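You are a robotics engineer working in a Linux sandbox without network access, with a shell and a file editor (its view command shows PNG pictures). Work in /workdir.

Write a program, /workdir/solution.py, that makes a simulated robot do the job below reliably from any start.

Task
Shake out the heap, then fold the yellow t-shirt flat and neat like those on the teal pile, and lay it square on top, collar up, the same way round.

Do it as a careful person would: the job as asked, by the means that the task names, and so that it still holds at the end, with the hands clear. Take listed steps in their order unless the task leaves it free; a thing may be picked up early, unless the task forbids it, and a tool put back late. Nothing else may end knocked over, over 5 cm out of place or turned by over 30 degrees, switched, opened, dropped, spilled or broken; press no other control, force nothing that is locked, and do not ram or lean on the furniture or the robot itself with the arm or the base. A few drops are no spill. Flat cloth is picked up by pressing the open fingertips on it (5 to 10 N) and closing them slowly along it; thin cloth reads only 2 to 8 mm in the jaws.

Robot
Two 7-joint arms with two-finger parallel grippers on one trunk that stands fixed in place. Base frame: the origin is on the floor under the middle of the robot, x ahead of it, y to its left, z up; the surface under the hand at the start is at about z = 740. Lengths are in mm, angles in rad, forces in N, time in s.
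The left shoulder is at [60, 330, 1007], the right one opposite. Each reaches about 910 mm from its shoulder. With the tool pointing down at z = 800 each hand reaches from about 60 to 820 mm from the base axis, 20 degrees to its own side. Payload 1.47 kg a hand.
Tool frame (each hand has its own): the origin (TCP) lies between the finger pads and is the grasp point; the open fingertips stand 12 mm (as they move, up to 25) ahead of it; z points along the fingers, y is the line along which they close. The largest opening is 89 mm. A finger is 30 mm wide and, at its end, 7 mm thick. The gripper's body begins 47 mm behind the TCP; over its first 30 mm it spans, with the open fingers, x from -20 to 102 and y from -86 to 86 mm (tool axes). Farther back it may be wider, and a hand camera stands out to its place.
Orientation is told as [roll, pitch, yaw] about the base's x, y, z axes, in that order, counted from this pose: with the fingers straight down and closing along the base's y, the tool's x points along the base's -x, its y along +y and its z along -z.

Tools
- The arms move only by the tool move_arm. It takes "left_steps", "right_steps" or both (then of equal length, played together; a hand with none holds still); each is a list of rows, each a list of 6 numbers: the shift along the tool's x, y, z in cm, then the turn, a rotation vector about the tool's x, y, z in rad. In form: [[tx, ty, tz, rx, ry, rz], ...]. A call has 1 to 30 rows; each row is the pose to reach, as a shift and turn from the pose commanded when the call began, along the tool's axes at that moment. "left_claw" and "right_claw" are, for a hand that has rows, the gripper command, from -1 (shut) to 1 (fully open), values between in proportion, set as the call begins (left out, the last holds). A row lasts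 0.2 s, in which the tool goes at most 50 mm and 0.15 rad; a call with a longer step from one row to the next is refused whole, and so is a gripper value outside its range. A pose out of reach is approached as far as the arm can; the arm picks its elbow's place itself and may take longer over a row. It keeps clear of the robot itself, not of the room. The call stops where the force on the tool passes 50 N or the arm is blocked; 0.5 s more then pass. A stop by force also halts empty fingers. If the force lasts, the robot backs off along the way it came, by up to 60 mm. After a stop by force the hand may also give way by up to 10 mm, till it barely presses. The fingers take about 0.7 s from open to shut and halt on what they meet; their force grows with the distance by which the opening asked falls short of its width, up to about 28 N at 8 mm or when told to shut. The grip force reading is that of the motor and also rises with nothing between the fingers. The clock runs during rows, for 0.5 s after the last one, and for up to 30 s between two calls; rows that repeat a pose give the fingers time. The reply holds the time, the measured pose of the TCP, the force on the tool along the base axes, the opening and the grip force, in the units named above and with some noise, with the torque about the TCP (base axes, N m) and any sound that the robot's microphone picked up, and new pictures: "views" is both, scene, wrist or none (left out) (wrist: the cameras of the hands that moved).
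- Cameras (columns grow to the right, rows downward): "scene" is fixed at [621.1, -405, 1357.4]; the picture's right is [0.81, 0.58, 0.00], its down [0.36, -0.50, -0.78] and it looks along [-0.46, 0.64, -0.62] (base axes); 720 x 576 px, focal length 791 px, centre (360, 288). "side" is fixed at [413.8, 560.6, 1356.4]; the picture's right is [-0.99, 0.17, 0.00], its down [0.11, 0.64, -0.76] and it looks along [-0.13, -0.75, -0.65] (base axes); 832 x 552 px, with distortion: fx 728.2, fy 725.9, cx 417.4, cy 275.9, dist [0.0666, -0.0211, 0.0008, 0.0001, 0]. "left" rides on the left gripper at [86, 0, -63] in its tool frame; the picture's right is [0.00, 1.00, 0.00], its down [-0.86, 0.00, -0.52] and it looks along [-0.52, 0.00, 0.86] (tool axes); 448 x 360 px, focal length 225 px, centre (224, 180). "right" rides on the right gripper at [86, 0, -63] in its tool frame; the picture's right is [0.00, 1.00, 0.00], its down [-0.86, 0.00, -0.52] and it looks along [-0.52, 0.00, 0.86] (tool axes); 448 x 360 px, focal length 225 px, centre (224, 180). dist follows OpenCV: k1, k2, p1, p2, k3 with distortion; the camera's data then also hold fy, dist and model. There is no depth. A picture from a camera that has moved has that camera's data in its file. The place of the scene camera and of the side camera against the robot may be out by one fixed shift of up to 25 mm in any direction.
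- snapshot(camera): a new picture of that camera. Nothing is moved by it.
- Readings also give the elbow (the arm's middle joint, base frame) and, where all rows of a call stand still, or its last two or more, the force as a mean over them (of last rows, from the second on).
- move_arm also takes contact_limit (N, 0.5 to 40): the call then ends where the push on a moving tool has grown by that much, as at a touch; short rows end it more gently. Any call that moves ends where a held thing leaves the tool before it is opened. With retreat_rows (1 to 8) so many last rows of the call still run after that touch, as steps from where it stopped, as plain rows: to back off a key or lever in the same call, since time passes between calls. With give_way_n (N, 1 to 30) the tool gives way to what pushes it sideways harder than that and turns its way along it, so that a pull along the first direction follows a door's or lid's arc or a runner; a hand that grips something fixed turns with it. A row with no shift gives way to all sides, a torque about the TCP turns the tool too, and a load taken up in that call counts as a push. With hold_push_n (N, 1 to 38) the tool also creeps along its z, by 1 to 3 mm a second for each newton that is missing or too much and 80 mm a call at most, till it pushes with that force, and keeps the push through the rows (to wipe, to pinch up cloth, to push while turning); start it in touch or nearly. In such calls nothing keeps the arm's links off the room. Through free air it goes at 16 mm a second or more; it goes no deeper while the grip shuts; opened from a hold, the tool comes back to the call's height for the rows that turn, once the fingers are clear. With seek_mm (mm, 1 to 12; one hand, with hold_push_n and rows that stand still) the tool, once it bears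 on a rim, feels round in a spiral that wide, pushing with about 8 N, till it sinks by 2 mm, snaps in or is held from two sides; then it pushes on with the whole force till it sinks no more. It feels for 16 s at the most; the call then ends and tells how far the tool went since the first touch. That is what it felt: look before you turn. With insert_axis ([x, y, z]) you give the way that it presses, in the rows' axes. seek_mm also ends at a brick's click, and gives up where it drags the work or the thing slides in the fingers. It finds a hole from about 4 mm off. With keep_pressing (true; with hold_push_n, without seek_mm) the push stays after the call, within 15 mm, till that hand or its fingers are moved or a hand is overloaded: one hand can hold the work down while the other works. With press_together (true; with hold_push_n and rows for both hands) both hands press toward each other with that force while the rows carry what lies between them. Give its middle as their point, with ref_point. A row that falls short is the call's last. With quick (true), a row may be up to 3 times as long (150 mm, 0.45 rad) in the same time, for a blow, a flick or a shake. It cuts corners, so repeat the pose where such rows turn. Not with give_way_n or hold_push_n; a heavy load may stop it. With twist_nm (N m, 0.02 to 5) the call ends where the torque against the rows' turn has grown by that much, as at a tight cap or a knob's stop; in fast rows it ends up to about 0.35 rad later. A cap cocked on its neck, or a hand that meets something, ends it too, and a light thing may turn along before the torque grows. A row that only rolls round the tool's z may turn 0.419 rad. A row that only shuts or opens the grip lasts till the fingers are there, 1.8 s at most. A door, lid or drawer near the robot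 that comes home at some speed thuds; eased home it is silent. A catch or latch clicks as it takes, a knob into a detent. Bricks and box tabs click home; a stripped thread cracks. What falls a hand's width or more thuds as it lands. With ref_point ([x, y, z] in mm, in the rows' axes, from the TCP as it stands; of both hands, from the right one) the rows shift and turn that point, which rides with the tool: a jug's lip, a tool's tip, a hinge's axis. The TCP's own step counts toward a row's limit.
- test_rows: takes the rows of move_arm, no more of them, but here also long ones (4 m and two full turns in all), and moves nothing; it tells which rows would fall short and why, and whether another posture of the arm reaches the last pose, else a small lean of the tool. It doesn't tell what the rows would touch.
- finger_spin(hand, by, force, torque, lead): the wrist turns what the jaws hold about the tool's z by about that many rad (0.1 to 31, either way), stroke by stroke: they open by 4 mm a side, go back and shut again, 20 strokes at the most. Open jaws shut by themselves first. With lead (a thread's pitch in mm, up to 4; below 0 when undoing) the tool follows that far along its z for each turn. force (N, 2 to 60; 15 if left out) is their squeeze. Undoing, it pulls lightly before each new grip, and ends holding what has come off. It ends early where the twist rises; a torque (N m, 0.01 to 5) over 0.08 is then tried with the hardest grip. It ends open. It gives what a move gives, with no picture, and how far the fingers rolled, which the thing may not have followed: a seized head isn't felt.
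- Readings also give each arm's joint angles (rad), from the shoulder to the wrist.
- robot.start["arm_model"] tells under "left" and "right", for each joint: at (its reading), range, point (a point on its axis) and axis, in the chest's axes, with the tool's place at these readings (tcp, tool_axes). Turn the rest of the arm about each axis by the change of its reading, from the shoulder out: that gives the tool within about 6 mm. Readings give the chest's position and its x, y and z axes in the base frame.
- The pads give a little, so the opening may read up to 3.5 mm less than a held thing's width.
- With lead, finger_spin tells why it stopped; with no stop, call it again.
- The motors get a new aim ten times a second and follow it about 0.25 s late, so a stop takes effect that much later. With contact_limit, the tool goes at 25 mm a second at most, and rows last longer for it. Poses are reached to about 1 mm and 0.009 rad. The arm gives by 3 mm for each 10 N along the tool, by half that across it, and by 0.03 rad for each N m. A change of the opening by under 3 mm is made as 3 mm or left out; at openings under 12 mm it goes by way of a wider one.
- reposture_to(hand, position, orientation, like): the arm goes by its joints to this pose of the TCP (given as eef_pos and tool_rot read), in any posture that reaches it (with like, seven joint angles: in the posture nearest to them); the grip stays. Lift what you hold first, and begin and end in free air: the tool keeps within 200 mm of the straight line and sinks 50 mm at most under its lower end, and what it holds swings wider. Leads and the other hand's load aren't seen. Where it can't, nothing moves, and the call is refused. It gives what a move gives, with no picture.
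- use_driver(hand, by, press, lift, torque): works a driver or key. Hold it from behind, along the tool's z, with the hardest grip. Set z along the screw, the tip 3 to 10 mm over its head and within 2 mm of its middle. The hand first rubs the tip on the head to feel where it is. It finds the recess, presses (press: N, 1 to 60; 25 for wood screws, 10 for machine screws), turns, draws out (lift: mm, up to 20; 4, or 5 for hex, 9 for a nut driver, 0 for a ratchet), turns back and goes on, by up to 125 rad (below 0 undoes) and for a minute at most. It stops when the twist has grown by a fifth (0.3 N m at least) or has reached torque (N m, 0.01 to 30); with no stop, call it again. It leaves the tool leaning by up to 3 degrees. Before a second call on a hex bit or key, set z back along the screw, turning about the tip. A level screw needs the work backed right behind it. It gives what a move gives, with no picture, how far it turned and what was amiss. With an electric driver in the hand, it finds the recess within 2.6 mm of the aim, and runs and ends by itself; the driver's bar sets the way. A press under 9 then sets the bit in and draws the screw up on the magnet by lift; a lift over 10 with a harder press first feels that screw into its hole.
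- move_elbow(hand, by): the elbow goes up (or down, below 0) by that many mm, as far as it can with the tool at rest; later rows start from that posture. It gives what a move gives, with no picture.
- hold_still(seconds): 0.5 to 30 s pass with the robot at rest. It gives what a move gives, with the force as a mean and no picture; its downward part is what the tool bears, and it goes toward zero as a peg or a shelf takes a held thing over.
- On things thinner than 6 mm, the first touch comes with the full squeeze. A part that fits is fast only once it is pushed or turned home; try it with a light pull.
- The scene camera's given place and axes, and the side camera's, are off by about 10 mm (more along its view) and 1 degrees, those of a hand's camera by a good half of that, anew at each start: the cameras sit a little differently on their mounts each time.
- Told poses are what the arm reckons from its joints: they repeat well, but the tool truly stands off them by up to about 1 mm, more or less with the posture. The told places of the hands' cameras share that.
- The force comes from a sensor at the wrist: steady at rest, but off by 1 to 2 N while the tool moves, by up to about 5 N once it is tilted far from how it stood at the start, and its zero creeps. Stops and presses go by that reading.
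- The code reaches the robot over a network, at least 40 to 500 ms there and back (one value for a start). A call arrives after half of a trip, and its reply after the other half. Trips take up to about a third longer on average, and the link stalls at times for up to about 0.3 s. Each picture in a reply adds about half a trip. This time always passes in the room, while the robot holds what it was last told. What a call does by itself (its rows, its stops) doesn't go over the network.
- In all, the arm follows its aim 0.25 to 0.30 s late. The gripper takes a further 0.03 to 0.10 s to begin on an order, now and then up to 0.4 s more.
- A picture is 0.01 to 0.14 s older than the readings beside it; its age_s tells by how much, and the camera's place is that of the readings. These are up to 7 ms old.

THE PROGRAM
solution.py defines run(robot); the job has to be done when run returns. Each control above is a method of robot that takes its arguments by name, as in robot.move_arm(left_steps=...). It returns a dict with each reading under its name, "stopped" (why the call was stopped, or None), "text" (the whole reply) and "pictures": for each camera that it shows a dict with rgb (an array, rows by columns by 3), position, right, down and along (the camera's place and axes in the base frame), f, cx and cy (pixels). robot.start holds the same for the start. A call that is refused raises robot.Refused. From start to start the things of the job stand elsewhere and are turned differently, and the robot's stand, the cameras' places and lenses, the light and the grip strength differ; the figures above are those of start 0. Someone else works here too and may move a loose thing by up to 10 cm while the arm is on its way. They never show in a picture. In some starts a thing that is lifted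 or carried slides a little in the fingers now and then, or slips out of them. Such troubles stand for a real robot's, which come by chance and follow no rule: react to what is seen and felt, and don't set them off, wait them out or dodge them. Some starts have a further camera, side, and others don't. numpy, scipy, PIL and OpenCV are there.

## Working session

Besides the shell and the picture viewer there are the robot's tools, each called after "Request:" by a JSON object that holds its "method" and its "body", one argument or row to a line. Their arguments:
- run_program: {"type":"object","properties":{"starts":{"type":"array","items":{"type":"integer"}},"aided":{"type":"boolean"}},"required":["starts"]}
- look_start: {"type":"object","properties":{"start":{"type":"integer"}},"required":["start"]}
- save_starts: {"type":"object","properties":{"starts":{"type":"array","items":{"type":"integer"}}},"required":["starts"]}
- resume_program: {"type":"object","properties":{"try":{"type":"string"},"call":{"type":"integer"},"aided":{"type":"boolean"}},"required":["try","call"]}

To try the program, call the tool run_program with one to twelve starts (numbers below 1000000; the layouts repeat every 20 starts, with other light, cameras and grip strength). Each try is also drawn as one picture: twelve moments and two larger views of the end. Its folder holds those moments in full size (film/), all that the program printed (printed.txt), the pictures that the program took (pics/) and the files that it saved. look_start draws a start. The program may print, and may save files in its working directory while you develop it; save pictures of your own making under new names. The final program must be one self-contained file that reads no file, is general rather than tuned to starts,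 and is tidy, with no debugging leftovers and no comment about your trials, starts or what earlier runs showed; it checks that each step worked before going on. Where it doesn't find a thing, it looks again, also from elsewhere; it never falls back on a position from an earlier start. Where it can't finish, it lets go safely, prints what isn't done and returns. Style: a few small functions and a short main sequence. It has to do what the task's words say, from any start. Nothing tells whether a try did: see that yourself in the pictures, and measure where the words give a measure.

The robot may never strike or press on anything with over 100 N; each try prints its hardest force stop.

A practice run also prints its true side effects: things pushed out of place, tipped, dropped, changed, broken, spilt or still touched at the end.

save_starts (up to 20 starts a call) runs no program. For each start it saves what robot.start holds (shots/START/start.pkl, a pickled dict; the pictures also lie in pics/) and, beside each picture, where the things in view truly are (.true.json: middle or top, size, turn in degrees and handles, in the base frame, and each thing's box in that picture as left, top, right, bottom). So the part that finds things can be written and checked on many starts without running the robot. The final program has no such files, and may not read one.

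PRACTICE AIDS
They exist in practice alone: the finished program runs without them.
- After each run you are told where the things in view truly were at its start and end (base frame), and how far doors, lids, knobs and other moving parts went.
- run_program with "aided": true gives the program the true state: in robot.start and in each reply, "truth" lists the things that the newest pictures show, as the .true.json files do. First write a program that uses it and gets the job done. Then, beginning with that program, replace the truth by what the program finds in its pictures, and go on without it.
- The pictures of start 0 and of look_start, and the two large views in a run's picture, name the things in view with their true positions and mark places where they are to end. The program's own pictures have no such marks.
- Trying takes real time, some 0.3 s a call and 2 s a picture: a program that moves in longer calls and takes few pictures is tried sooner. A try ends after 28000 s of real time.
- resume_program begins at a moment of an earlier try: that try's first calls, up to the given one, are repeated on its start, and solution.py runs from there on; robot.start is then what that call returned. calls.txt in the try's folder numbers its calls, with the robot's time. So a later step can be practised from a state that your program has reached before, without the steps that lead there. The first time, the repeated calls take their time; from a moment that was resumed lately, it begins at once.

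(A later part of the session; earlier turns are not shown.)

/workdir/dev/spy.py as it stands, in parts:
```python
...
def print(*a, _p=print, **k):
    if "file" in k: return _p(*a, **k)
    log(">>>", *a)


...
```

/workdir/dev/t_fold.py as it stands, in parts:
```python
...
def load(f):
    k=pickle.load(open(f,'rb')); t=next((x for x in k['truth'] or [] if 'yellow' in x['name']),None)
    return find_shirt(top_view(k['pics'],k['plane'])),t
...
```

```bash
cd /workdir; ls dev runs; cat dev/spy.py dev/mk.sh dev/ds.py dev/kv.py dev/sum.py; nproc
```

```text
dev:
base6.py
cam.py
cap.py
ds.py
e1.py
e2.py
e3.py
e4.py
e5.py
e6.py
e7.py
e8.py
fing.py
fing2.py
jl.py
kin.py
kv.py
lib0.py
lib1.py
mk.sh
mock.py
mont.py
spy.py
sum.py
t_col.py
t_col2.py
t_col3.py
t_col4.py
t_det.py
t_dist.py
t_end.py
t_flat.py
t_fold.py
t_hem.py
t_s.py
t_s2.py
t_s3.py
t_thr.py
t_top.py
t_v.py
vw.py
watch.py

runs:
002_start0
003_start0
003_start3
003_start5
003_start8
004_start0
004_start1
004_start10
004_start11
004_start2
004_start3
004_start4
004_start5
004_start6
004_start7
004_start8
004_start9
005_start0
006_start3
007_start7
008_start7
009_start7
010_start7
011_start7
012_start7
013_start7
014_start0
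014_start1
014_start13
014_start14
014_start17
014_start18
014_start2
014_start3
014_start4
014_start6
014_start8
014_start9
015_start24
015_start25
015_start27
015_start28
015_start29
015_start30
015_start31
015_start32
015_start35
015_start36
015_start38
015_start39


# ---- DEV
import time as _time, pickle as _pickle, os as _os, re as _re, sys as _sys


def log(*a):
    with open("log.txt", "a") as f: print(*a, file=f)


def print(*a, _p=print, **k):
    if "file" in k: return _p(*a, **k)
    log(">>>", *a)


def _tag(skip=("play", "go", "picture", "call", "top_view", "<listcomp>", "<dictcomp>", "<genexpr>", "close_on_cloth")):
    f, names = _sys._getframe(1), []
    while f and f.f_code.co_name not in ("run", "dev_run"):
        if f.f_code.co_name not in skip: names.append(f.f_code.co_name)
        f = f.f_back
    return names


class Stop(BaseException): pass
CAP = 1e9
SPY = None


class Spy:
    def __init__(self, robot):
        global SPY
        SPY = self
        self.r, self.Refused, self.n, self.t0 = robot, robot.Refused, 0, _time.time()
        self.start = dict(robot.start)
        self.no = int(_re.search(r"start(\d+)", _os.getcwd()).group(1))
        self.truth = robot.start.get("truth")
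        self.last = robot.start

    def __getattr__(self, name):
        def call(**kw):
            tag = "/".join(_tag()[:3][::-1])
            if self.last["time_s"] > CAP and tag.endswith("pinch") or _os.path.exists("/workdir/STOP"): raise Stop
            try: r = getattr(self.r, name)(**kw)
            except self.Refused as e:
                log("   REFUSED", tag, e); raise
            self.n += 1
            if r.get("truth"): self.truth = r["truth"]
            if "left_eef_pos" in r:
                self.last = r
                odd = [l for l in r["text"].split("\n") if l and not l.startswith(("left_", "right_", "time_s", "chest")) and "joints allow" not in l and "stops so far" not in l and "changed by as much" not in l]
                log(f"#{self.n} {tag} t={r['time_s']} wall={_time.time()-self.t0:.0f}", *[f"{h[0]}:{np.round(r[h+'_eef_pos']).astype(int)} w{r[h+'_grip_width']} F{np.round(r[h+'_wrist_force']).astype(int)}" for h in HANDS], *["\n      !" + l for l in odd])
                with open("full.txt", "a") as f: print(f"#{self.n} {tag.split('/')[-1]}\n" + r["text"], file=f)
            return r
        return call


_init = Arms.__init__
def _dev_init(self, robot):
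    spy = Spy(robot)
    path = f"/workdir/shots/mount_{spy.no}.pkl"
    if robot.start["time_s"] == 0:
        _init(self, spy)
        _pickle.dump((self.mount, self.shoulder), open(path, "wb"))
    else:
        self.robot = spy
        self.reading = robot.start if "left_eef_pos" in robot.start else spy.hold_still(seconds=0.5)
        self.mount, self.shoulder = _pickle.load(open(path, "rb"))
Arms.__init__ = _dev_init

_top_view = top_view
def top_view(pics, height):
    names = [n for n in _tag() if not n.startswith("look")]
    name = {"locate_shirt": "open", "fold_side": "side", "fold_hem_up": "half", "locate_pile": "pile", "check_stack": "end"}.get(names[0] if names else "", "other")
    t = [t for t in SPY.truth or [] if "yellow" in t["name"]]
    log(f"#{SPY.n} keep {name}", *(["own", np.array(t[0]["own_corners"]).astype(int).tolist(), "neck", t[0]["neck"], "open", t[0]["lies_open"], "top", t[0]["top_z"]] if t else []))
    _pickle.dump(dict(pics=pics, truth=SPY.truth, plane=height), open(f"k{SPY.n:03d}_{name}.pkl", "wb"))
    return _top_view(pics, height)


def _logged(name, show):
    real = globals()[name]
    def call(*a, **k):
        r = real(*a, **k)
        log("   ", name, show(r))
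        return r
    globals()[name] = call
_fr = lambda f: None if f is None else (np.round(f.origin).tolist(), round(np.degrees(f.angle), 1))
_logged("fit_box", lambda r: (_fr(r[0]), np.round(r[1]).tolist(), round(float(r[2]), 1)))
_logged("flat_frame", _fr)
_logged("find_collar", lambda r: r and np.round(r).tolist())
_logged("find_hem", lambda r: r and np.round(r).tolist())
_logged("find_shirt", lambda r: (round(r.area / FLAT_AREA, 2), np.round(r.middle).tolist()))


def peek(arms, name, *cams):
    for c in cams:
        cv2.imwrite(f"p{arms.robot.n:03d}_{name}_{c}.jpg", arms.robot.snapshot(camera=c)["pictures"][c]["rgb"][..., ::-1])


_run = run
def run(robot):
    try: (globals().get("dev_run") or _run)(robot)
    except Stop: log("STOPPED")
cd /workdir; cat src/a_head.py src/b_see.py src/c_move.py src/d_job.py dev/spy.py "$@" > solution.py; python3 -m py_compile solution.py && echo ok
import sys; sys.path.insert(0,'/workdir/dev')
from kv import *
def states(runs):
    """(label, shirt, truth) for each open state; views are cached."""
    os.makedirs('/tmp/views',exist_ok=True)
    for n,f in files(runs,'open'):
        c='/tmp/views/'+f.split('runs/')[1].replace('/','_')
        if not os.path.exists(c):
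            k=pickle.load(open(f,'rb')); pickle.dump((top_view(k['pics'],k['plane']).astype(np.float16),k['truth']),open(c,'wb'))
        v,t=pickle.load(open(c,'rb'))
        try: sh=find_shirt(v.astype(np.float32))
        except Trouble: continue
        yield f.split('runs/')[1][1:3]+':'+n+' '+os.path.basename(f)[1:4],sh,next((x for x in t or [] if 'yellow' in x['name']),None)
def base(sh): return np.ascontiguousarray((sh.view[...,::-1]*170).clip(0,255).astype(np.uint8))
def crop(im): return im[10:400,110:530]
def draw_truth(im,t):
    for c,q in zip('HhSsN',t['own_corners']+[t['neck']]) if t else []: cv2.circle(im,px(q),2,(0,0,255),-1); cv2.putText(im,c,px(q),0,.7,(0,0,220),2)
import sys,glob,pickle,os; sys.path.insert(0,'/workdir/dev')
exec(''.join(open('/workdir/src/'+f).read() for f in ('a_head.py','b_see.py')))
from mont import mont
def px(p): return tuple(int(round(v)) for v in ((np.array(p[:2])-MAP_ORIGIN)/CELL)[::-1])
def kview(f,marks=True):
    k=pickle.load(open(f,'rb')); n=os.path.basename(f)
    onpile='end' in n or 'pile' in n
    view=top_view(k['pics'],k['plane'])
    im=np.ascontiguousarray((view[...,::-1]*170).clip(0,255).astype(np.uint8))
    for x in range(200,900,100):
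        for y in range(-400,800,100): cv2.circle(im,px((x,y)),1,(255,0,0),-1)
    if 'open' in n:
        try:
            sh=find_shirt(view); hem=find_hem(sh); fr=find_collar(sh)
            for p,s in zip(sh.outline,sh.stitching()):
                if s: cv2.circle(im,px(p),1,(255,0,0),-1)
            for p in hem or []: cv2.circle(im,px(p),9,(255,0,255),2)
            for p in fr or []: cv2.circle(im,px(p),9,(0,160,0),2)
        except Trouble: pass
    for t in k['truth'] or []:
        if 'yellow' in t['name'] and marks:
            for c,q in zip('HhSsN',t['own_corners']+[t['neck']]): cv2.circle(im,px(q),2,(0,0,255),-1); cv2.putText(im,c,px(q),0,.7 if 'open' in n else .45,(0,0,220),2 if 'open' in n else 1)
        if 'teal' in t['name'] and onpile and t['centre'][2]>760:
            F=Frame(*t['centre'][:2],np.radians(t['yaw']+90)); cv2.polylines(im,[np.array([px(p) for p in F.place(np.array([[1,1],[1,-1],[-1,-1],[-1,1]])*[94.5,114.5])])],True,(255,0,255),1)
    return im[50:300,530:780] if onpile else im[20:270,190:440] if 'half' in n else im[10:390,125:505] if 'side' in n else im[10:400,90:550]
def files(run,pat,last=None):
    ds=sorted([d for r in run.split(',') for d in glob.glob(f'/workdir/runs/{r}' + ('' if '_' in r else '_*'))],key=lambda d:int(d.split('start')[-1].split('_')[0]))
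    for d in ds:
        fs=sorted({f for pt in pat.split(',') for f in glob.glob(f'{d}/k*_{pt}.pkl')})
        for f in (fs[-last:] if last and last>0 else fs[:-last] if last else fs): yield d.split('start')[-1],f
if __name__=='__main__':
    run,pat,cols,w=sys.argv[1],sys.argv[2],int(sys.argv[3]),int(sys.argv[4])
    fs=list(files(run,pat,int(sys.argv[5]) if len(sys.argv)>5 else None))
    cv2.imwrite(os.environ.get('OUT','/workdir/view/a.jpg'),mont([kview(f) for n,f in fs],cols,w,[n+' '+os.path.basename(f)[1:-4] for n,f in fs]))
import sys,glob,re
for d in sorted(glob.glob(f'/workdir/runs/{sys.argv[1]}'+('' if '_' in sys.argv[1] else '_*')),key=lambda d:int(d.split('start')[-1].split('_')[0])):
    out=[];last=None;t=0
    for l in open(d+'/log.txt'):
        m=re.match(r'#(\d+) (\S+) t=([\d.]+)',l)
        if m:
            t=float(m.group(3)); tag=m.group(2)
            k=next((v for n,v in (('pull_out','P'),('spread_by_sh','S'),('spread_by_hem','H'),('loosen','G'),('fold_side','f'),('fold_hem','h'),('check_stack','?'),('stack','T'),('let_go',None),('locate',None)) if n in tag),None)
            if k and k!=last: out.append(k)
            last=k
        elif 'find_shirt' in l and out and out[-1] in 'PSHG': out.append(re.search(r'\(([\d.]+)',l).group(1)[1:] if not '(1.' in l else '1.0')
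        elif l.startswith('>>>'): out.append(f'[{t:.0f} {l[4:].strip().replace("Starting over: ","")[:70]}]')
        elif l.strip().startswith('!') or 'REFUSED' in l: out.append('!')
    print(d.split('start')[-1],' '.join(out).replace(' .','.'),f't={t:.0f}')
2
```

```bash
cd /workdir/dev; cat t_thr.py; cat t_s3.py; cat t_det.py; cat t_end.py; cat mock.py
```

```text
from ds import *
for lab,sh,t in states(sys.argv[1]):
    if sh.area>.96*FLAT_AREA:
        r=sh.view[...,2]/sh.view[...,1]
        m=cv2.erode(sh.mask.astype(np.uint8),np.ones((5,5))); o=cv2.dilate(sh.mask.astype(np.uint8),np.ones((9,9)));o2=cv2.dilate(sh.mask.astype(np.uint8),np.ones((21,21)))
        print(lab,'shirt',np.percentile(r[m>0],(5,50,99,99.9)).round(2),'ring',np.percentile(r[(o2>0)&(o==0)],(1,5,50)).round(2))
from ds import *
ims=[];labs=[]
def err(shirt,half=66,stretches=(0.91,1.09),sm=2):
    def directions(line):
        return gaussian_filter1d(np.diff(line, axis=0), sm, axis=0, mode="wrap") @ [1, 1j]
    count, errors = len(shirt.outline), []
    runs = directions(shirt.outline)[(np.arange(count)[:, None] + np.arange(-half, half)) % (count - 1)]
    for stretch in stretches:
        pattern = directions(evenly(mirrored(NECKLINE) * [stretch, -1]))
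        turns = runs / pattern[len(pattern) // 2 - half:][:2*half]
        errors.append(np.angle(turns / turns.mean(1, keepdims=True), deg=True).std(1))
    e=np.min(errors,0); return e.min(),shirt.outline[e.argmin()]
for lab,sh,t in states(sys.argv[1]):
    if sh.area>.9*FLAT_AREA and t['neck'][0]<330 and abs(t['neck'][1]-25)<80:
        im=cv2.resize(base(sh),None,fx=2,fy=2,interpolation=cv2.INTER_CUBIC); e,p=err(sh)
        for q in sh.outline: cv2.circle(im,tuple(((q-MAP_ORIGIN)/CELL*2+.5)[::-1].round().astype(int).tolist()),0,(255,0,0),-1)
        cv2.circle(im,tuple(((p-MAP_ORIGIN)/CELL*2)[::-1].astype(int).tolist()),3,(0,0,255),-1)
        if e>7.5: ims.append(im[60:230,400:860]); labs.append(lab+' e%.1f'%e)
cv2.imwrite('/workdir/view/a.jpg',mont(ims,4,460,labs)); print(len(ims))
from ds import *
for lab,sh,t in states(sys.argv[1]):
    c,h=find_collar(sh),find_hem(sh); s=''
    if c: s+=' collar %s'%('ok' if distance(c[1],t['neck'][:2])<20 else 'FALSE')
    if h:
        T=np.array(t['own_corners'])[:2,:2]; e=min(distance(h,T).max(),distance(h,T[::-1]).max()); s+=' hem %s %.0f len %.0f'%('ok' if e<40 else 'FALSE',e,distance(*h))
    if c and h:
        o=np.mean(h,0); F=Frame(*o,np.radians(heading(c[1]-o))); P=F.local(sh.outline)
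        g=[distance(evenly(mirrored(x))[:,None],P).min(1).max() for x in (HEMLINE,NECKLINE)]
        s+=' gaps %.0f %.0f sleeves %.0f %.0f neck %.0f %s'%(*g,P[:,0].min(),P[:,0].max(),distance(o,c[1]),bool(flat_frame(sh,h,c[1])))
    if s or sh.area>.6*FLAT_AREA: print(lab,'%.2f'%(sh.area/FLAT_AREA),s)
from ds import *
for n,f in files(sys.argv[1],'end*'):
    k=pickle.load(open(f,'rb'))
    if not k.get('truth') or 'plane' not in k: continue
    y=[t for t in k['truth'] if 'yellow' in t['name']][0]
    p=max([t for g in sorted(glob.glob(os.path.dirname(f)+'/k*_pile.pkl'))[-1:]+[f] for t in pickle.load(open(g,'rb'))['truth'] if 'teal' in t['name']][::-1],key=lambda t:t['centre'][2])
    F=Frame(*p['centre'][:2],np.radians(p['yaw']+90))
    sh=find_shirt(top_view(k['pics'],k['plane'])); P=F.local(sh.outline)
    print(n,os.path.basename(f),'corners',F.local(np.array(y['corners'])[:,:2]).round().astype(int).tolist(),'neck',F.local(np.array(y['neck'][:2])).round(),'top',y['top_z']-782,'open',y['lies_open'],'seen',P.min(0).round(),P.max(0).round())
import pickle,sys,glob,numpy as np,os,time
os.makedirs('/tmp/mock_start7',exist_ok=True); os.chdir('/tmp/mock_start7')
src=''.join(open('/workdir/src/'+f).read() for f in ('a_head.py','b_see.py','c_move.py','d_job.py'))
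exec(src)
class Mock:
    class Refused(Exception): pass
    def __init__(s):
        s.start=pickle.load(open('/workdir/shots/7/start.pkl','rb')); s.r={k:v for k,v in s.start.items() if k!='pictures'}; s.r['stopped']=None
    def move_arm(s,**kw):
        k=3 if kw.get('quick') else 1
        for h in HANDS:
            rows=kw.get(h+'_steps')
            if rows is None: continue
            assert 1<=len(rows)<=30
            rows=np.array(rows); P=np.vstack([np.zeros(3),rows[:,:3]*10]); R=Rot.from_rotvec(np.vstack([np.zeros(3),rows[:,3:]]))
            d=np.linalg.norm(np.diff(P,axis=0),axis=1).max(); a=(R[:-1].inv()*R[1:]).magnitude().max()
            assert d<=50*k and a<=.15*k,(d,a)
            R00=Rot.from_euler('xyz',s.r[h+'_tool_rot'])*TOOL_DOWN
            for q,rr in zip(P[1:],R[1:]):
                ax=(R00*rr).apply([0,0,1]); wr=np.array(s.r[h+'_eef_pos'])+R00.apply(q)-247*ax-[60,SIDE[h]*330,1007]
                sp=np.hypot(wr@ax,np.linalg.norm(np.cross(wr,ax))-76)
                if not 165<sp<635: print('   REACH',h,round(sp))
            R0=Rot.from_euler('xyz',s.r[h+'_tool_rot'])*TOOL_DOWN
            s.r[h+'_eef_pos']=np.array(s.r[h+'_eef_pos'])+R0.apply(P[-1]); s.r[h+'_tool_rot']=(R0*R[-1]*TOOL_DOWN.inv()).as_euler('xyz')
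            if h+'_claw' in kw:
                assert -1<=kw[h+'_claw']<=1
                s.r[h+'_grip_width']=max(3,(kw[h+'_claw']+1)*44.5)
            n=len(rows)
        s.r['time_s']+=n*.2+.5
        f=sys._getframe(1); names=[]
        while f.f_code.co_name!='run': names.append(f.f_code.co_name); f=f.f_back
        print(round(s.r['time_s']),'/'.join(names[::-1][1:-1]),*[np.round(p).astype(int) for p in Arms.at(type('A',(),{'reading':s.r})).values()])
        return dict(s.r)
    def reposture_to(s,**kw): return dict(s.r)
    def hold_still(s,**kw): return dict(s.r)
    def snapshot(s,camera): return s.start
seq=sys.argv[1:]
real=top_view
def top_view(pics,h):
    f=seq.pop(0)
    if f=='heap': return real([Mock().start['pictures'][c] for c in HANDS],h)
    return real(pickle.load(open('/workdir/runs/'+f+'.pkl','rb'))['pics'],h)
t=time.time()
try: run(Mock())
except IndexError as e: print('end of pictures',e)
print(time.time()-t)
```

```bash
cd /workdir; python3 dev/sum.py 015; python3 dev/sum.py 014; cat dev/watch.py; ls runs/015_start31; cat runs/015_start31/printed.txt | tail -30
```

```text
24 P.35 G.4 G.77 H [121 the cloth is not in the fingers] G.72 H.98 S 1.0 f [293 the sides are not folded evenly] G [326 the cloth is not in the fingers] G.59 G.65 H.67 H.66 H.69 t=534
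25 P.32 G.71 H.82 H.92 S 1.0 H 1.0 S 1.0 H 1.0 G.66 H 1.0 S 1.0 H 1.0 S 1.0 f h t=538
27 P.4 G.49 G.84 S.97 f h ! [193 a move ended early: out of reach] ! ! G.55 G.73 S 1.0 S 1.0 S.91 H 1.0 S 1.0 f h t=525
28 P.29 G.55 H.63 H.56 S.83 H 1.0 S.97 f h T ? [369 the shirt does not lie square on the pile] P.33 G.49 G.55 H.89 S t=521
29 P.29 G.47 G.91 S.84 H.98 S 1.0 f h T ? [346 the shirt does not lie square on the pile] P.26 G.52 H.8 H.8 H.98 t=525
30 P.32 G.54 H.63 H.62 H ! [154 the cloth is not in the fingers] G.74 S 1.0 S 1.0 H 1.0 S 1.0 f h T ? [468 The shirt lies folded on the pile.] t=468
31 P.36 G.64 S 1.0 S.99 f h T ? [265 The shirt lies folded on the pile.] t=265
32 P.28 G.47 G.79 H.99 S.97 H.99 S 1.0 H 1.0 S.97 G.65 S 1.0 S.94 f h T ? [548 The shirt lies folded on the pile.] t=548
35 P.28 G.45 G.54 H.96 S 1.0 S 1.0 H 1.0 S 1.0 H 1.0 G.64 H.98 S 1.0 f h t=540
36 P.35 G.48 G.82 S ! [146 a move ended early: out of reach] G.63 H.97 S 1.0 H 1.0 S 1.0 f [425 the sides are not folded evenly] G.45 G.48 t=524
38 P.35 G.5 G.79 S.85 H.93 S 1.0 f h T ? [354 the shirt does not lie square on the pile] P.28 G.56 H.81 G.63 H ! [495 a move ended early: out of reach] t=523
39 P.27 G.47 G.86 H.99 S 1.0 H 1.0 S 1.0 H ! [297 a move ended early: out of reach] G.83 H.97 S 1.0 f h t=533
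0 P.3 H ! [56 a move ended early: out of reach] P.31 G.71 H ! [156 a move ended early: out of reach] P.28 H ! [223 a move ended early: out of reach] P.3 G.41 H [308 the cloth is not in the fingers] H ! [342 a move ended early: out of reach] P.4 t=390
1 P.31 H ! [54 a move ended early: out of reach] H ! [91 a move ended early: out of reach] P.37 G.66 H ! [187 a move ended early: out of reach] P.45 G.76 S.98 S 1.0 H ! [355 a move ended early: out of reach] P.34 t=401
2 P.33 G.63 G.73 P.33 P.41 G.69 S ! [230 a move ended early: out of reach] P.41 G.66 H ! [330 a move ended early: out of reach] P.31 G t=382
3 P.35 G.53 G.42 P.31 P.4 H ! [181 a move ended early: out of reach] P.36 H ! [251 a move ended early: out of reach] H ! [288 a move ended early: out of reach] P.37 G.63 G.78 t=396
4 P.36 H ! [59 a move ended early: out of reach] P.32 G.59 H ! [163 a move ended early: out of reach] H ! [203 a move ended early: out of reach] P.33 H ! [275 a move ended early: out of reach] P.29 G.57 H ! [365 a move ended early: out of reach] P.38 t=408
6 P.29 G.55 G.72 S.98 H ! [192 a move ended early: out of reach] P.35 G.7 G.79 H ! [352 a move ended early: out of reach] P.35 t=402
8 P.3 G.49 G 1.0 S.98 S 1.0 H ! [200 a move ended early: out of reach] P.32 G.72 H ! [300 a move ended early: out of reach] P.34 G.69 H t=381
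9 P.29 G.45 G.77 H ! [121 a move ended early: out of reach] H ! [157 a move ended early: out of reach] H ! [188 a move ended early: out of reach] P.36 H ! [258 a move ended early: out of reach] P.35 G.48 G.9 S 1.0 t=404
13 P.34 G.48 G.66 S.98 H ! [183 a move ended early: out of reach] P.38 G.62 S.97 f h t=393
14 P.31 G.47 G [90 the cloth is not in the fingers] P.26 G.5 G.58 P.37 P.54 S ! [293 a move ended early: out of reach] P.41 S 1.0 f t=384
17 P.33 G.53 G.69 P.44 S.96 f h T ? [291 The shirt lies folded on the pile.] t=291
18 P.3 G.75 S ! [83 a move ended early: out of reach] P.28 G.49 S.73 G.6 S ! [245 a move ended early: out of reach] H ! [279 a move ended early: out of reach] H ! [311 a move ended early: out of reach] P.31 G.42 t=392
import sys,glob,time,collections,os
run,limit=sys.argv[1],int(sys.argv[2])
for _ in range(400):
    time.sleep(30)
    c=collections.Counter(l for f in glob.glob(f'/workdir/runs/{run}_*/log.txt') for l in open(f) if 'Starting over' in l)
    if c and max(c.values())>=limit: open('/workdir/STOP','w').close(); break
    if os.path.exists('/tmp/nowatch'): break
calls.txt
film
film.png
full.txt
k005_open.pkl
k017_open.pkl
k031_open.pkl
k043_open.pkl
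k056_open.pkl
k065_side.pkl
k074_side.pkl
k085_half.pkl
k088_pile.pkl
k090_pile.pkl
k102_end.pkl
log.txt
pics
printed.txt
solution.py
```

```bash
cd /workdir/runs; for s in 36 38 39 30; do echo == $s; grep -n -B7 -A3 '^ *!' 015_start$s/log.txt | cut -c1-330 | head -40; done
```

```text
== 36
54-#45 spread_by_shoulders/spread/pinch t=127.4 wall=1037 l:[375 175 775] w29.5 F[0 0 0] r:[604  59 775] w29.5 F[0 0 1]
55-#46 spread_by_shoulders/spread/pinch t=129.1 wall=1052 l:[376 175 767] w29.5 F[0 0 6] r:[604  59 767] w29.5 F[-1 -1  8]
56-#47 spread_by_shoulders/spread/pinch t=135.4 wall=1118 l:[376 174 767] w3.6 F[ 0 -1  7] r:[604  59 767] w3.1 F[0 0 6]
57-#48 shake_out/spread_by_shoulders/spread t=138.6 wall=1154 l:[ 334   26 1183] w3.1 F[0 0 0] r:[ 562   22 1178] w2.9 F[0 1 0]
58-#49 shake_out/spread_by_shoulders/spread t=141.0 wall=1175 l:[ 307   26 1183] w3.6 F[2 0 0] r:[ 587   21 1180] w2.9 F[-2  0  0]
59-#50 shake_out/spread_by_shoulders/spread t=143.4 wall=1199 l:[ 309   25 1185] w3.1 F[2 0 0] r:[ 584   20 1184] w2.9 F[-2  0  0]
60-#51 shake_out/spread_by_shoulders/spread t=146.0 wall=1222 l:[ 309 -158 1170] w3.1 F[1 0 0] r:[ 589 -174 1170] w2.9 F[-1  0 -1] 
61:      !left hand out of reach, approached as far as the arm can: row 5 (row 5: the arm would meet the other arm; short by 15.0 mm and 0.0 rad)
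62->>> Starting over: a move ended early: out of reach
63-#52 let_go t=148.6 wall=1244 l:[ 309 -158 1170] w3.1 F[0 0 0] r:[ 588 -176 1171] w60.4 F[0 0 0]
64-#53 let_go t=152.7 wall=1270 l:[ 309 -158 1170] w3.1 F[0 0 0] r:[ 362 -431 1045] w60.4 F[0 0 0]
== 38
216-    find_shirt (0.63, [363.0, 26.0])
217-    find_collar None
218-    find_hem [[260.0, -216.0], [514.0, -112.0]]
219-#187 spread_by_hem/spread/pinch t=490.3 wall=4139 l:[ 274 -202  775] w29.5 F[ 0  0 -1] r:[ 496 -110  776] w30.2 F[0 0 0]
220-#188 spread_by_hem/spread/pinch t=491.8 wall=4152 l:[ 274 -203  769] w30.2 F[-1  2  8] r:[ 497 -109  767] w31.0 F[-2  0  7]
221-#189 spread_by_hem/spread/pinch t=493.6 wall=4170 l:[ 275 -203  768] w3.2 F[0 1 8] r:[ 498 -108  767] w2.9 F[-1  2  8]
222-#190 shake_out/spread_by_hem/spread t=495.3 wall=4186 l:[ 286 -164  939] w3.2 F[ 0  0 -1] r:[507 -83 948] w2.9 F[0 0 0] 
223:      !left hand out of reach, approached as far as the arm can: row 5 (row 5: the arm would meet the other arm; short by 14.0 mm and 0.017 rad)
224->>> Starting over: a move ended early: out of reach
225-#191 let_go t=497.0 wall=4199 l:[ 286 -164  939] w3.2 F[ 0  0 -1] r:[507 -83 948] w60.5 F[0 0 0]
226-#192 let_go t=500.3 wall=4221 l:[ 286 -164  939] w3.2 F[ 0  0 -1] r:[ 361 -431 1044] w60.5 F[0 0 0]
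== 39
115-#97 spread_by_hem/spread/pinch t=282.3 wall=2222 l:[651 171 775] w30.4 F[0 0 0] r:[ 655 -106  776] w29.7 F[0 1 1]
116-#98 spread_by_hem/spread/pinch t=283.9 wall=2237 l:[652 171 767] w30.8 F[-1  1  8] r:[ 656 -106  767] w29.9 F[-2  0  8]
117-#99 spread_by_hem/spread/pinch t=285.8 wall=2263 l:[653 170 767] w2.4 F[-2  0  8] r:[ 656 -105  767] w3.5 F[-1  1  6]
118-#100 shake_out/spread_by_hem/spread t=290.3 wall=2314 l:[ 323   25 1217] w2.4 F[0 0 0] r:[ 569   21 1214] w3.3 F[-1  1  1]
119-#101 shake_out/spread_by_hem/spread t=292.5 wall=2332 l:[ 302   26 1217] w2.4 F[2 0 0] r:[ 590   20 1214] w3.3 F[-2  0  0]
120-#102 shake_out/spread_by_hem/spread t=295.0 wall=2356 l:[ 305   24 1220] w2.4 F[1 0 0] r:[ 587   19 1218] w3.3 F[-1  1  1]
121-#103 shake_out/spread_by_hem/spread t=297.4 wall=2375 l:[ 302 -202 1205] w2.4 F[ 1 -1  0] r:[ 591 -211 1204] w3.3 F[-1  0  0] 
122:      !left hand out of reach, approached as far as the arm can: row 6 (row 6: the arm would meet the other arm; short by 4.0 mm and 0.0 rad)
123->>> Starting over: a move ended early: out of reach
124-#104 let_go t=299.3 wall=2390 l:[ 302 -201 1206] w2.4 F[ 0 -1 -1] r:[ 592 -211 1205] w60.5 F[0 0 1]
125-#105 let_go t=303.4 wall=2414 l:[ 302 -201 1206] w2.4 F[ 0 -1  0] r:[ 360 -430 1044] w60.5 F[0 1 0]
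== 30
65-    find_collar None
66-    find_hem [[359.0, 47.0], [272.0, -208.0]]
67-#57 spread_by_hem/spread/pinch t=136.3 wall=1191 l:[358  29 774] w29.5 F[0 0 0] r:[ 284 -193  776] w29.9 F[0 0 0]
68-#58 spread_by_hem/spread/pinch t=137.8 wall=1204 l:[360  28 766] w30.2 F[1 0 7] r:[ 286 -193  766] w30.2 F[1 0 7]
69-#59 spread_by_hem/spread/pinch t=143.8 wall=1271 l:[360  28 767] w1.4 F[1 0 6] r:[ 286 -193  767] w4.0 F[1 0 6]
70-#60 shake_out/spread_by_hem/spread t=148.6 wall=1324 l:[ 548   27 1215] w0.4 F[0 0 0] r:[ 345   24 1218] w4.0 F[0 0 0]
71-#61 shake_out/spread_by_hem/spread t=151.8 wall=1359 l:[ 609   30 1218] w0.0 F[0 0 0] r:[ 282   25 1219] w4.0 F[0 0 0] 
72:      !stopped in row 9 (left hand): the held thing left the tool; the commanded pose is now the measured one
73-#62 shake_out/spread_by_hem/spread t=154.0 wall=1381 l:[ 606   29 1219] w0.0 F[0 0 0] r:[ 285   25 1221] w4.0 F[ 0  0 -1]
74->>> Starting over: the cloth is not in the fingers
75-#63 let_go t=156.5 wall=1397 l:[ 607   30 1218] w60.5 F[0 0 0] r:[ 285   25 1220] w4.0 F[ 0  0 -1]
```

```bash
cd /workdir/dev; python3 t_end.py 015,014; for s in 28 29 30 31 32 38; do echo == $s; grep -E 'stack|fit_box|pile' ../runs/015_start$s/log.txt | tail -22 | cut -c1-200; done
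```

```text
17 k118_end.pkl corners [[-96, -109], [-101, 94], [123, 71], [87, -124]] neck [-23. 100.] top 31.0 open 0.32 seen [-100. -126.] [125. 113.]
28 k140_end.pkl corners [[85, -126], [-83, -130], [-101, 88], [96, 90]] neck [ -8. 100.] top 37.0 open 0.31 seen [-100. -143.] [103. 111.]
29 k130_end.pkl corners [[76, -127], [-75, -124], [-104, 94], [76, 102]] neck [-15. 107.] top 37.0 open 0.3 seen [-100. -131.] [105. 119.]
30 k185_end.pkl corners [[-66, -128], [-94, 83], [99, 94], [89, -114]] neck [-10. 103.] top 37.0 open 0.29 seen [ -92. -130.] [100. 118.]
31 k102_end.pkl corners [[-73, -126], [-91, 120], [64, 122], [84, -116]] neck [-36. 118.] top 38.0 open 0.29 seen [-102. -131.] [ 88. 131.]
32 k209_end.pkl corners [[88, -120], [-86, -131], [-78, 98], [97, 98]] neck [ 14. 106.] top 34.0 open 0.3 seen [ -92. -134.] [103. 114.]
38 k131_end.pkl corners [[-77, -143], [-69, 72], [106, 60], [84, -149]] neck [18. 75.] top 37.0 open 0.28 seen [ -88. -149.] [102.  93.]
== 28
    fit_box (([458.0, 26.0], np.float64(-178.4)), [176.0, 415.0], 3.1)
    fit_box (([368.0, 26.0], np.float64(-178.1)), [182.0, 211.0], 1.7)
#124 locate_pile/look_at_pile/look t=330.6 wall=2600 l:[ 422  616 1042] w88.8 F[0 0 0] r:[ 359 -430 1045] w88.3 F[ 0  0 -1]
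#125 look_at_pile/look/elbow_up t=332.7 wall=2602 l:[ 422  615 1041] w88.8 F[0 0 0] r:[ 359 -430 1045] w88.3 F[ 0  0 -1]
#126 keep pile own [[281, 38, 756], [317, -18, 749], [325, -19, 751], [343, -12, 760]] neck [262.0, 22.0, 742.0] open 0.27 top 785.0
#127 locate_pile/look_at_pile/look t=333.9 wall=2604 l:[ 433  618 1042] w88.8 F[-1  0  0] r:[ 361 -430 1045] w88.3 F[ 0  0 -1]
#128 keep pile own [[281, 38, 756], [317, -18, 749], [325, -19, 751], [343, -12, 760]] neck [262.0, 22.0, 742.0] open 0.27 top 785.0
    fit_box (([433.0, 516.0], np.float64(19.4)), [173.0, 203.0], 2.1)
#129 stack/pinch t=340.9 wall=2617 l:[456 104 784] w44.5 F[-1  0  0] r:[464 -61 778] w44.0 F[ 0 -3  2]
#130 stack/pinch t=342.3 wall=2635 l:[457 103 772] w44.5 F[-1  1  5] r:[464 -60 773] w44.0 F[ 0 -3  4]
#131 stack/pinch t=344.4 wall=2679 l:[457 102 773] w7.7 F[-1  0  6] r:[464 -60 772] w6.4 F[ 0 -2  5]
#132 stack t=347.4 wall=2724 l:[ 349   99 1037] w7.2 F[-1  0  0] r:[ 353  -63 1031] w6.4 F[ 0 -3  2]
#133 stack t=352.1 wall=2782 l:[ 430  591 1037] w6.7 F[-1  0  0] r:[ 468  433 1025] w6.1 F[-2 -4  4]
#134 stack t=354.2 wall=2818 l:[373 571 912] w6.7 F[-1  0  0] r:[413 413 898] w6.1 F[-2 -4  3]
#135 stack t=356.5 wall=2866 l:[324 556 821] w7.2 F[1 0 4] r:[378 401 816] w6.1 F[ 3 -1  6]
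#136 stack/release t=358.9 wall=2909 l:[324 556 822] w44.0 F[-1  0  0] r:[379 401 817] w44.0 F[ 1 -2  2]
#137 stack/release t=361.0 wall=2932 l:[285 542 890] w44.0 F[-1  0  0] r:[339 387 883] w44.0 F[ 0 -2  2]
#138 check_stack/look_at_pile/look t=367.6 wall=2941 l:[ 434  617 1042] w88.8 F[-1  1  0] r:[ 360 -430 1049] w88.8 F[ 0  0 -1]
#139 look_at_pile/look/elbow_up t=368.9 wall=2943 l:[ 434  617 1042] w88.8 F[0 0 0] r:[ 360 -429 1049] w88.8 F[ 0  0 -1]
>>> Starting over: the shirt does not lie square on the pile
== 29
    fit_box (([460.0, 32.0], np.float64(181.3)), [166.0, 419.0], 6.4)
    fit_box (([363.0, 31.0], np.float64(181.0)), [169.0, 214.0], 2.9)
#114 locate_pile/look_at_pile/look t=307.2 wall=2407 l:[ 420  616 1042] w89.0 F[0 0 0] r:[ 359 -431 1045] w89.0 F[ 0  0 -1]
#115 look_at_pile/look/elbow_up t=308.7 wall=2409 l:[ 420  616 1042] w89.0 F[0 0 0] r:[ 358 -430 1045] w89.0 F[0 0 0]
#116 keep pile own [[276, 41, 748], [291, -9, 749], [332, 76, 753], [333, 20, 758]] neck [254.0, 28.0, 744.0] open 0.26 top 780.0
#117 locate_pile/look_at_pile/look t=310.0 wall=2412 l:[ 428  622 1042] w89.0 F[0 0 0] r:[ 360 -430 1045] w89.0 F[0 0 0]
#118 keep pile own [[276, 41, 748], [291, -9, 749], [332, 76, 753], [333, 20, 758]] neck [254.0, 28.0, 744.0] open 0.26 top 780.0
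    fit_box (([428.0, 520.0], np.float64(24.8)), [175.0, 205.0], 1.5)
#119 stack/pinch t=317.1 wall=2426 l:[458  98 786] w43.5 F[0 0 0] r:[458 -52 777] w44.2 F[0 0 1]
#120 stack/pinch t=318.7 wall=2446 l:[458  98 771] w44.2 F[-1  1  5] r:[459 -50 772] w44.5 F[ 0 -1  9]
#121 stack/pinch t=320.4 wall=2478 l:[458  97 773] w3.5 F[-1 -1  6] r:[458 -49 772] w6.1 F[-2 -1 10]
#122 stack t=323.6 wall=2523 l:[ 346   98 1039] w3.2 F[ 0  0 -1] r:[ 349  -52 1032] w5.8 F[0 0 0]
#123 stack t=328.4 wall=2586 l:[ 405  582 1041] w3.2 F[0 0 0] r:[ 454  442 1029] w5.8 F[0 0 1]
#124 stack t=330.5 wall=2622 l:[350 556 915] w3.2 F[0 0 0] r:[400 417 903] w5.1 F[0 0 0]
#125 stack t=332.7 wall=2671 l:[316 541 821] w3.2 F[1 0 2] r:[380 405 817] w5.1 F[3 2 6]
#126 stack/release t=335.2 wall=2722 l:[315 541 819] w43.2 F[-1  0  0] r:[380 405 818] w44.2 F[0 0 0]
#127 stack/release t=337.3 wall=2743 l:[279 524 889] w43.2 F[0 0 0] r:[341 388 881] w44.2 F[1 0 0]
#128 check_stack/look_at_pile/look t=344.0 wall=2749 l:[ 427  622 1042] w89.0 F[0 0 0] r:[ 363 -430 1047] w88.3 F[0 0 0]
#129 look_at_pile/look/elbow_up t=345.5 wall=2752 l:[ 427  622 1042] w89.0 F[-1  0  0] r:[ 363 -429 1047] w88.3 F[0 0 0]
    fit_box (([423.0, 514.0], np.float64(19.0)), [183.0, 233.0], 14.2)
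>>> Starting over: the shirt does not lie square on the pile
== 30
    fit_box (([453.0, 23.0], np.float64(180.9)), [168.0, 418.0], 10.2)
    fit_box (([359.0, 20.0], np.float64(179.6)), [174.0, 215.0], 2.8)
#168 locate_pile/look_at_pile/look t=428.8 wall=3654 l:[ 419  616 1043] w88.6 F[1 0 0] r:[ 361 -430 1045] w88.6 F[0 0 0]
#169 look_at_pile/look/elbow_up t=430.2 wall=3655 l:[ 419  616 1043] w88.6 F[0 1 0] r:[ 361 -430 1045] w88.6 F[0 0 0]
#170 keep pile own [[269, 45, 747], [283, -15, 751], [337, 64, 747], [330, 22, 767]] neck [249.0, 23.0, 742.0] open 0.27 top 779.0
#171 locate_pile/look_at_pile/look t=431.5 wall=3658 l:[ 426  584 1042] w88.6 F[1 0 0] r:[ 360 -430 1045] w88.6 F[0 0 0]
#172 keep pile own [[269, 45, 747], [283, -15, 751], [337, 64, 747], [330, 22, 767]] neck [249.0, 23.0, 742.0] open 0.27 top 779.0
    fit_box (([425.0, 482.0], np.float64(-18.5)), [173.0, 201.0], 1.8)
#173 stack/pinch t=438.2 wall=3672 l:[456  89 784] w43.9 F[ 0 -1  0] r:[450 -67 776] w43.6 F[0 0 0]
#174 stack/pinch t=439.7 wall=3694 l:[456  89 772] w43.9 F[0 0 4] r:[452 -62 768] w43.9 F[-1 -2  8]
#175 stack/pinch t=441.3 wall=3725 l:[456  88 773] w6.5 F[ 0 -1  7] r:[453 -62 768] w5.8 F[ 2 -3  8]
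#176 stack t=444.4 wall=3775 l:[ 344   90 1040] w6.1 F[1 0 0] r:[ 342  -63 1033] w5.8 F[ 0  0 -1]
#177 stack t=449.4 wall=3838 l:[ 504  529 1040] w6.1 F[ 0 -1  0] r:[ 455  381 1034] w5.8 F[ 0  0 -1]
#178 stack t=452.1 wall=3887 l:[447 547 915] w6.1 F[ 0  0 -1] r:[401 399 909] w5.8 F[0 0 0]
#179 stack t=454.4 wall=3930 l:[358 578 820] w6.1 F[ 2 -2  3] r:[309 429 813] w5.8 F[1 1 1]
#180 stack/release t=456.6 wall=3965 l:[358 579 819] w43.9 F[0 0 0] r:[307 430 811] w43.6 F[0 0 0]
#181 stack/release t=458.9 wall=3989 l:[320 591 888] w44.3 F[0 0 0] r:[268 442 881] w43.6 F[0 0 0]
#182 check_stack/look_at_pile/look t=464.6 wall=3996 l:[ 425  584 1042] w88.9 F[ 0  1 -1] r:[ 360 -430 1046] w88.9 F[ 1  0 -1]
#183 look_at_pile/look/elbow_up t=466.0 wall=3997 l:[ 425  584 1042] w88.9 F[ 1  1 -1] r:[ 360 -430 1046] w88.9 F[0 0 0]
#184 look_at_pile/look/elbow_up t=467.9 wall=4000 l:[ 425  584 1042] w88.9 F[1 0 0] r:[ 360 -430 1045] w88.9 F[ 0  0 -1]
    fit_box (([420.0, 487.0], np.float64(-22.6)), [176.0, 226.0], 12.2)
>>> The shirt lies folded on the pile.
== 31
    fit_box (([452.0, 29.0], np.float64(-178.6)), [166.0, 409.0], 4.7)
    fit_box (([362.0, 28.0], np.float64(-179.1)), [174.0, 221.0], 4.8)
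#86 locate_pile/look_at_pile/look t=224.1 wall=1610 l:[ 420  616 1044] w88.8 F[0 1 1] r:[ 359 -430 1044] w88.8 F[0 0 0]
#87 look_at_pile/look/elbow_up t=225.5 wall=1611 l:[ 420  617 1044] w88.8 F[0 0 1] r:[ 360 -430 1043] w88.8 F[0 0 0]
#88 keep pile own [[302, 53, 762], [296, 19, 758], [329, 72, 747], [352, 19, 749]] neck [247.0, 27.0, 742.0] open 0.27 top 784.0
#89 locate_pile/look_at_pile/look t=227.1 wall=1614 l:[ 436  582 1042] w88.8 F[0 1 1] r:[ 360 -429 1045] w88.8 F[0 0 0]
#90 keep pile own [[302, 53, 762], [296, 19, 758], [329, 72, 747], [352, 19, 749]] neck [247.0, 27.0, 742.0] open 0.27 top 784.0
    fit_box (([436.0, 480.0], np.float64(2.9)), [175.0, 203.0], 2.3)
#91 stack/pinch t=234.3 wall=1627 l:[461  98 787] w44.1 F[0 0 1] r:[462 -58 778] w44.1 F[0 0 0]
#92 stack/pinch t=235.9 wall=1650 l:[461  98 774] w44.1 F[0 0 3] r:[463 -52 768] w44.4 F[ 0 -2  6]
#93 stack/pinch t=237.9 wall=1703 l:[461  97 774] w6.9 F[-1  0  6] r:[462 -50 769] w6.3 F[-2 -1  9]
#94 stack t=240.9 wall=1774 l:[ 349   96 1045] w6.0 F[ 0 -1  0] r:[ 351  -59 1036] w6.3 F[0 1 0]
#95 stack t=246.2 wall=1852 l:[ 492  552 1044] w6.0 F[ 0 -1  0] r:[ 493  395 1034] w6.3 F[ 0  2 -1]
#96 stack t=249.0 wall=1909 l:[433 550 919] w6.0 F[ 0 -1  0] r:[433 392 909] w6.0 F[0 1 0]
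#97 stack t=251.5 wall=1960 l:[338 545 822] w6.0 F[ 2 -1  4] r:[346 389 813] w6.0 F[1 1 3]
#98 stack/release t=254.8 wall=2012 l:[337 545 822] w44.1 F[0 0 0] r:[344 389 812] w44.1 F[0 0 0]
#99 stack/release t=257.0 wall=2037 l:[295 543 890] w44.1 F[0 0 0] r:[305 386 882] w44.1 F[0 0 0]
#100 check_stack/look_at_pile/look t=263.2 wall=2045 l:[ 436  582 1042] w88.8 F[0 1 1] r:[ 362 -431 1042] w88.8 F[0 0 0]
#101 look_at_pile/look/elbow_up t=264.7 wall=2047 l:[ 436  582 1042] w88.8 F[0 1 1] r:[ 362 -430 1041] w88.8 F[0 0 0]
    fit_box (([436.0, 475.0], np.float64(-2.8)), [170.0, 244.0], 7.4)
>>> The shirt lies folded on the pile.
== 32
    fit_box (([453.0, 19.0], np.float64(177.9)), [175.0, 413.0], 4.3)
    fit_box (([358.0, 22.0], np.float64(181.7)), [180.0, 213.0], 3.2)
#192 locate_pile/look_at_pile/look t=507.5 wall=4033 l:[ 418  617 1041] w88.8 F[2 2 0] r:[ 358 -431 1046] w88.8 F[0 0 0]
#193 look_at_pile/look/elbow_up t=508.8 wall=4034 l:[ 419  617 1041] w88.8 F[2 2 0] r:[ 358 -430 1046] w88.8 F[0 0 0]
#194 keep pile own [[271, 49, 758], [321, -43, 751], [353, 57, 749], [332, 27, 771]] neck [253.0, 26.0, 742.0] open 0.27 top 784.0
#195 locate_pile/look_at_pile/look t=510.0 wall=4037 l:[ 421  624 1042] w88.8 F[ 2  2 -1] r:[ 360 -430 1045] w88.8 F[0 0 0]
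#196 keep pile own [[271, 49, 758], [321, -43, 751], [353, 57, 749], [332, 27, 771]] neck [253.0, 26.0, 742.0] open 0.27 top 784.0
    fit_box (([420.0, 523.0], np.float64(-2.2)), [174.0, 199.0], 3.3)
#197 stack/pinch t=516.9 wall=4051 l:[448  96 787] w44.0 F[0 0 0] r:[453 -65 778] w44.0 F[0 0 1]
#198 stack/pinch t=518.4 wall=4066 l:[449  96 772] w44.5 F[0 0 6] r:[454 -64 772] w44.5 F[ 0 -2  8]
#199 stack/pinch t=520.6 wall=4096 l:[450  95 773] w5.9 F[0 0 6] r:[453 -62 772] w7.3 F[-1  0 10]
#200 stack t=523.7 wall=4131 l:[ 340   95 1040] w5.6 F[ 0  0 -1] r:[ 343  -67 1031] w6.7 F[0 0 1]
#201 stack t=528.6 wall=4181 l:[ 482  593 1042] w5.6 F[ 0  0 -1] r:[ 471  428 1027] w6.7 F[0 0 1]
#202 stack t=531.5 wall=4217 l:[423 594 917] w5.6 F[0 0 0] r:[412 432 903] w6.7 F[0 0 1]
#203 stack t=533.7 wall=4247 l:[331 599 821] w5.9 F[3 0 4] r:[325 437 815] w6.7 F[2 0 4]
#204 stack/release t=536.8 wall=4280 l:[331 600 822] w44.0 F[1 0 0] r:[323 438 813] w43.7 F[-1  0  3]
#205 stack/release t=539.4 wall=4293 l:[289 601 888] w44.0 F[0 0 0] r:[282 439 881] w43.7 F[0 0 2]
#206 check_stack/look_at_pile/look t=545.5 wall=4298 l:[ 420  625 1043] w88.8 F[2 3 0] r:[ 362 -429 1048] w88.8 F[0 1 0]
#207 look_at_pile/look/elbow_up t=546.7 wall=4299 l:[ 420  624 1043] w88.8 F[2 2 0] r:[ 362 -429 1047] w88.8 F[0 0 0]
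#208 look_at_pile/look/elbow_up t=548.4 wall=4301 l:[ 420  625 1043] w88.8 F[ 2  2 -1] r:[ 362 -429 1048] w88.8 F[0 0 0]
    fit_box (([414.0, 527.0], np.float64(2.0)), [181.0, 230.0], 4.6)
>>> The shirt lies folded on the pile.
== 38
    fit_box (([443.0, 14.0], np.float64(179.2)), [175.0, 421.0], 3.3)
    fit_box (([345.0, 17.0], np.float64(178.0)), [178.0, 214.0], 3.0)
#114 locate_pile/look_at_pile/look t=309.7 wall=2478 l:[ 421  615 1042] w88.9 F[0 0 0] r:[ 359 -430 1045] w88.9 F[0 0 0]
#115 look_at_pile/look/elbow_up t=311.0 wall=2480 l:[ 421  615 1042] w88.9 F[0 0 0] r:[ 360 -430 1045] w88.9 F[0 0 0]
#116 keep pile own [[260, 43, 746], [271, -21, 752], [328, 51, 746], [328, -27, 754]] neck [240.0, 28.0, 742.0] open 0.26 top 778.0
#117 locate_pile/look_at_pile/look t=312.4 wall=2482 l:[ 425  655 1042] w88.9 F[0 0 0] r:[ 360 -430 1045] w88.9 F[0 0 0]
#118 keep pile own [[260, 43, 746], [271, -21, 752], [328, 51, 746], [328, -27, 754]] neck [240.0, 28.0, 742.0] open 0.26 top 778.0
    fit_box (([425.0, 555.0], np.float64(-7.2)), [174.0, 203.0], 1.7)
#119 stack/pinch t=319.4 wall=2495 l:[443  84 786] w43.6 F[0 0 0] r:[437 -74 779] w43.6 F[0 1 0]
#120 stack/pinch t=320.9 wall=2514 l:[443  84 772] w43.9 F[-1  1  5] r:[439 -69 772] w43.9 F[-1 -1  7]
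#121 stack/pinch t=322.6 wall=2544 l:[444  84 773] w6.5 F[-1  0  8] r:[438 -67 772] w7.2 F[-1 -1  8]
#122 stack t=325.9 wall=2592 l:[ 332   89 1039] w6.5 F[ 0 -1 -1] r:[ 326  -70 1030] w7.2 F[ 0  2 -1]
#123 stack t=331.0 wall=2662 l:[ 426  626 1039] w6.5 F[-1 -2 -1] r:[ 402  466 1025] w6.8 F[ 0  2 -1]
#124 stack t=335.1 wall=2730 l:[366 634 914] w6.5 F[ 0 -2  0] r:[345 473 901] w6.8 F[ 0  3 -1]
#125 stack t=337.2 wall=2780 l:[344 638 821] w6.5 F[ 3 -2  7] r:[322 478 813] w6.8 F[2 2 4]
#126 stack/release t=340.4 wall=2833 l:[344 638 823] w44.3 F[0 0 0] r:[321 479 814] w43.9 F[0 1 0]
#127 stack/release t=342.4 wall=2854 l:[302 642 889] w44.3 F[0 0 0] r:[279 482 878] w43.9 F[0 1 0]
#128 check_stack/look_at_pile/look t=348.4 wall=2862 l:[ 426  656 1042] w88.9 F[0 0 0] r:[ 361 -430 1047] w88.9 F[0 0 0]
#129 look_at_pile/look/elbow_up t=352.1 wall=2867 l:[ 426  656 1042] w88.9 F[0 0 0] r:[ 361 -429 1047] w88.9 F[0 0 0]
#130 look_at_pile/look/elbow_up t=353.8 wall=2870 l:[ 426  656 1042] w88.9 F[0 0 0] r:[ 361 -429 1047] w88.9 F[0 0 0]
>>> Starting over: the shirt does not lie square on the pile
```

```bash
cd /workdir; python3 dev/kv.py 015 'half,end' 4 440; python3 - <<'E'
import json
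print(json.dumps(json.load(open('/workdir/shots/7/pics/000_scene.true.json')),indent=0)[:3000])
E
ls shots/7 shots/7/pics
```

```text
{
"time_s": 0.0,
"things": [
{
"name": "yellow t-shirt",
"centre": [
423.0,
59.0,
772.0
],
"corners": [
[
322.0,
111.0,
744.0
],
[
471.0,
-58.0,
748.0
],
[
521.0,
15.0,
742.0
],
[
352.0,
159.0,
744.0
]
],
"top_z": 851.0,
"own_corners": [
[
344.0,
55.0,
741.0
],
[
416.0,
64.0,
741.0
],
[
472.0,
-39.0,
741.0
],
[
368.0,
136.0,
741.0
]
],
"lies_open": 0.2,
"neck": [
507.0,
37.0,
745.0
],
"box": [
282,
394,
481,
576
]
},
{
"name": "folded teal t-shirt",
"centre": [
401.0,
538.0,
771.0
],
"size": [
189.0,
229.0,
21.0
],
"yaw": -81.0,
"tilt": 0,
"foot_top_z": [
761.0,
782.0
],
"box": [
527,
210,
720,
332
]
},
{
"name": "folded teal t-shirt",
"centre": [
412.0,
549.0,
750.0
],
"size": [
189.0,
229.0,
21.0
],
"yaw": -84.0,
"tilt": 0,
"foot_top_z": [
738.0,
762.0
],
"box": [
530,
272,
720,
347
]
}
]
}
shots/7:
pics
start.pkl

shots/7/pics:
000_left.json
000_left.png
000_left.true.json
000_right.json
000_right.png
000_right.true.json
000_scene.json
000_scene.png
000_scene.true.json
000_side.json
000_side.png
000_side.true.json
```

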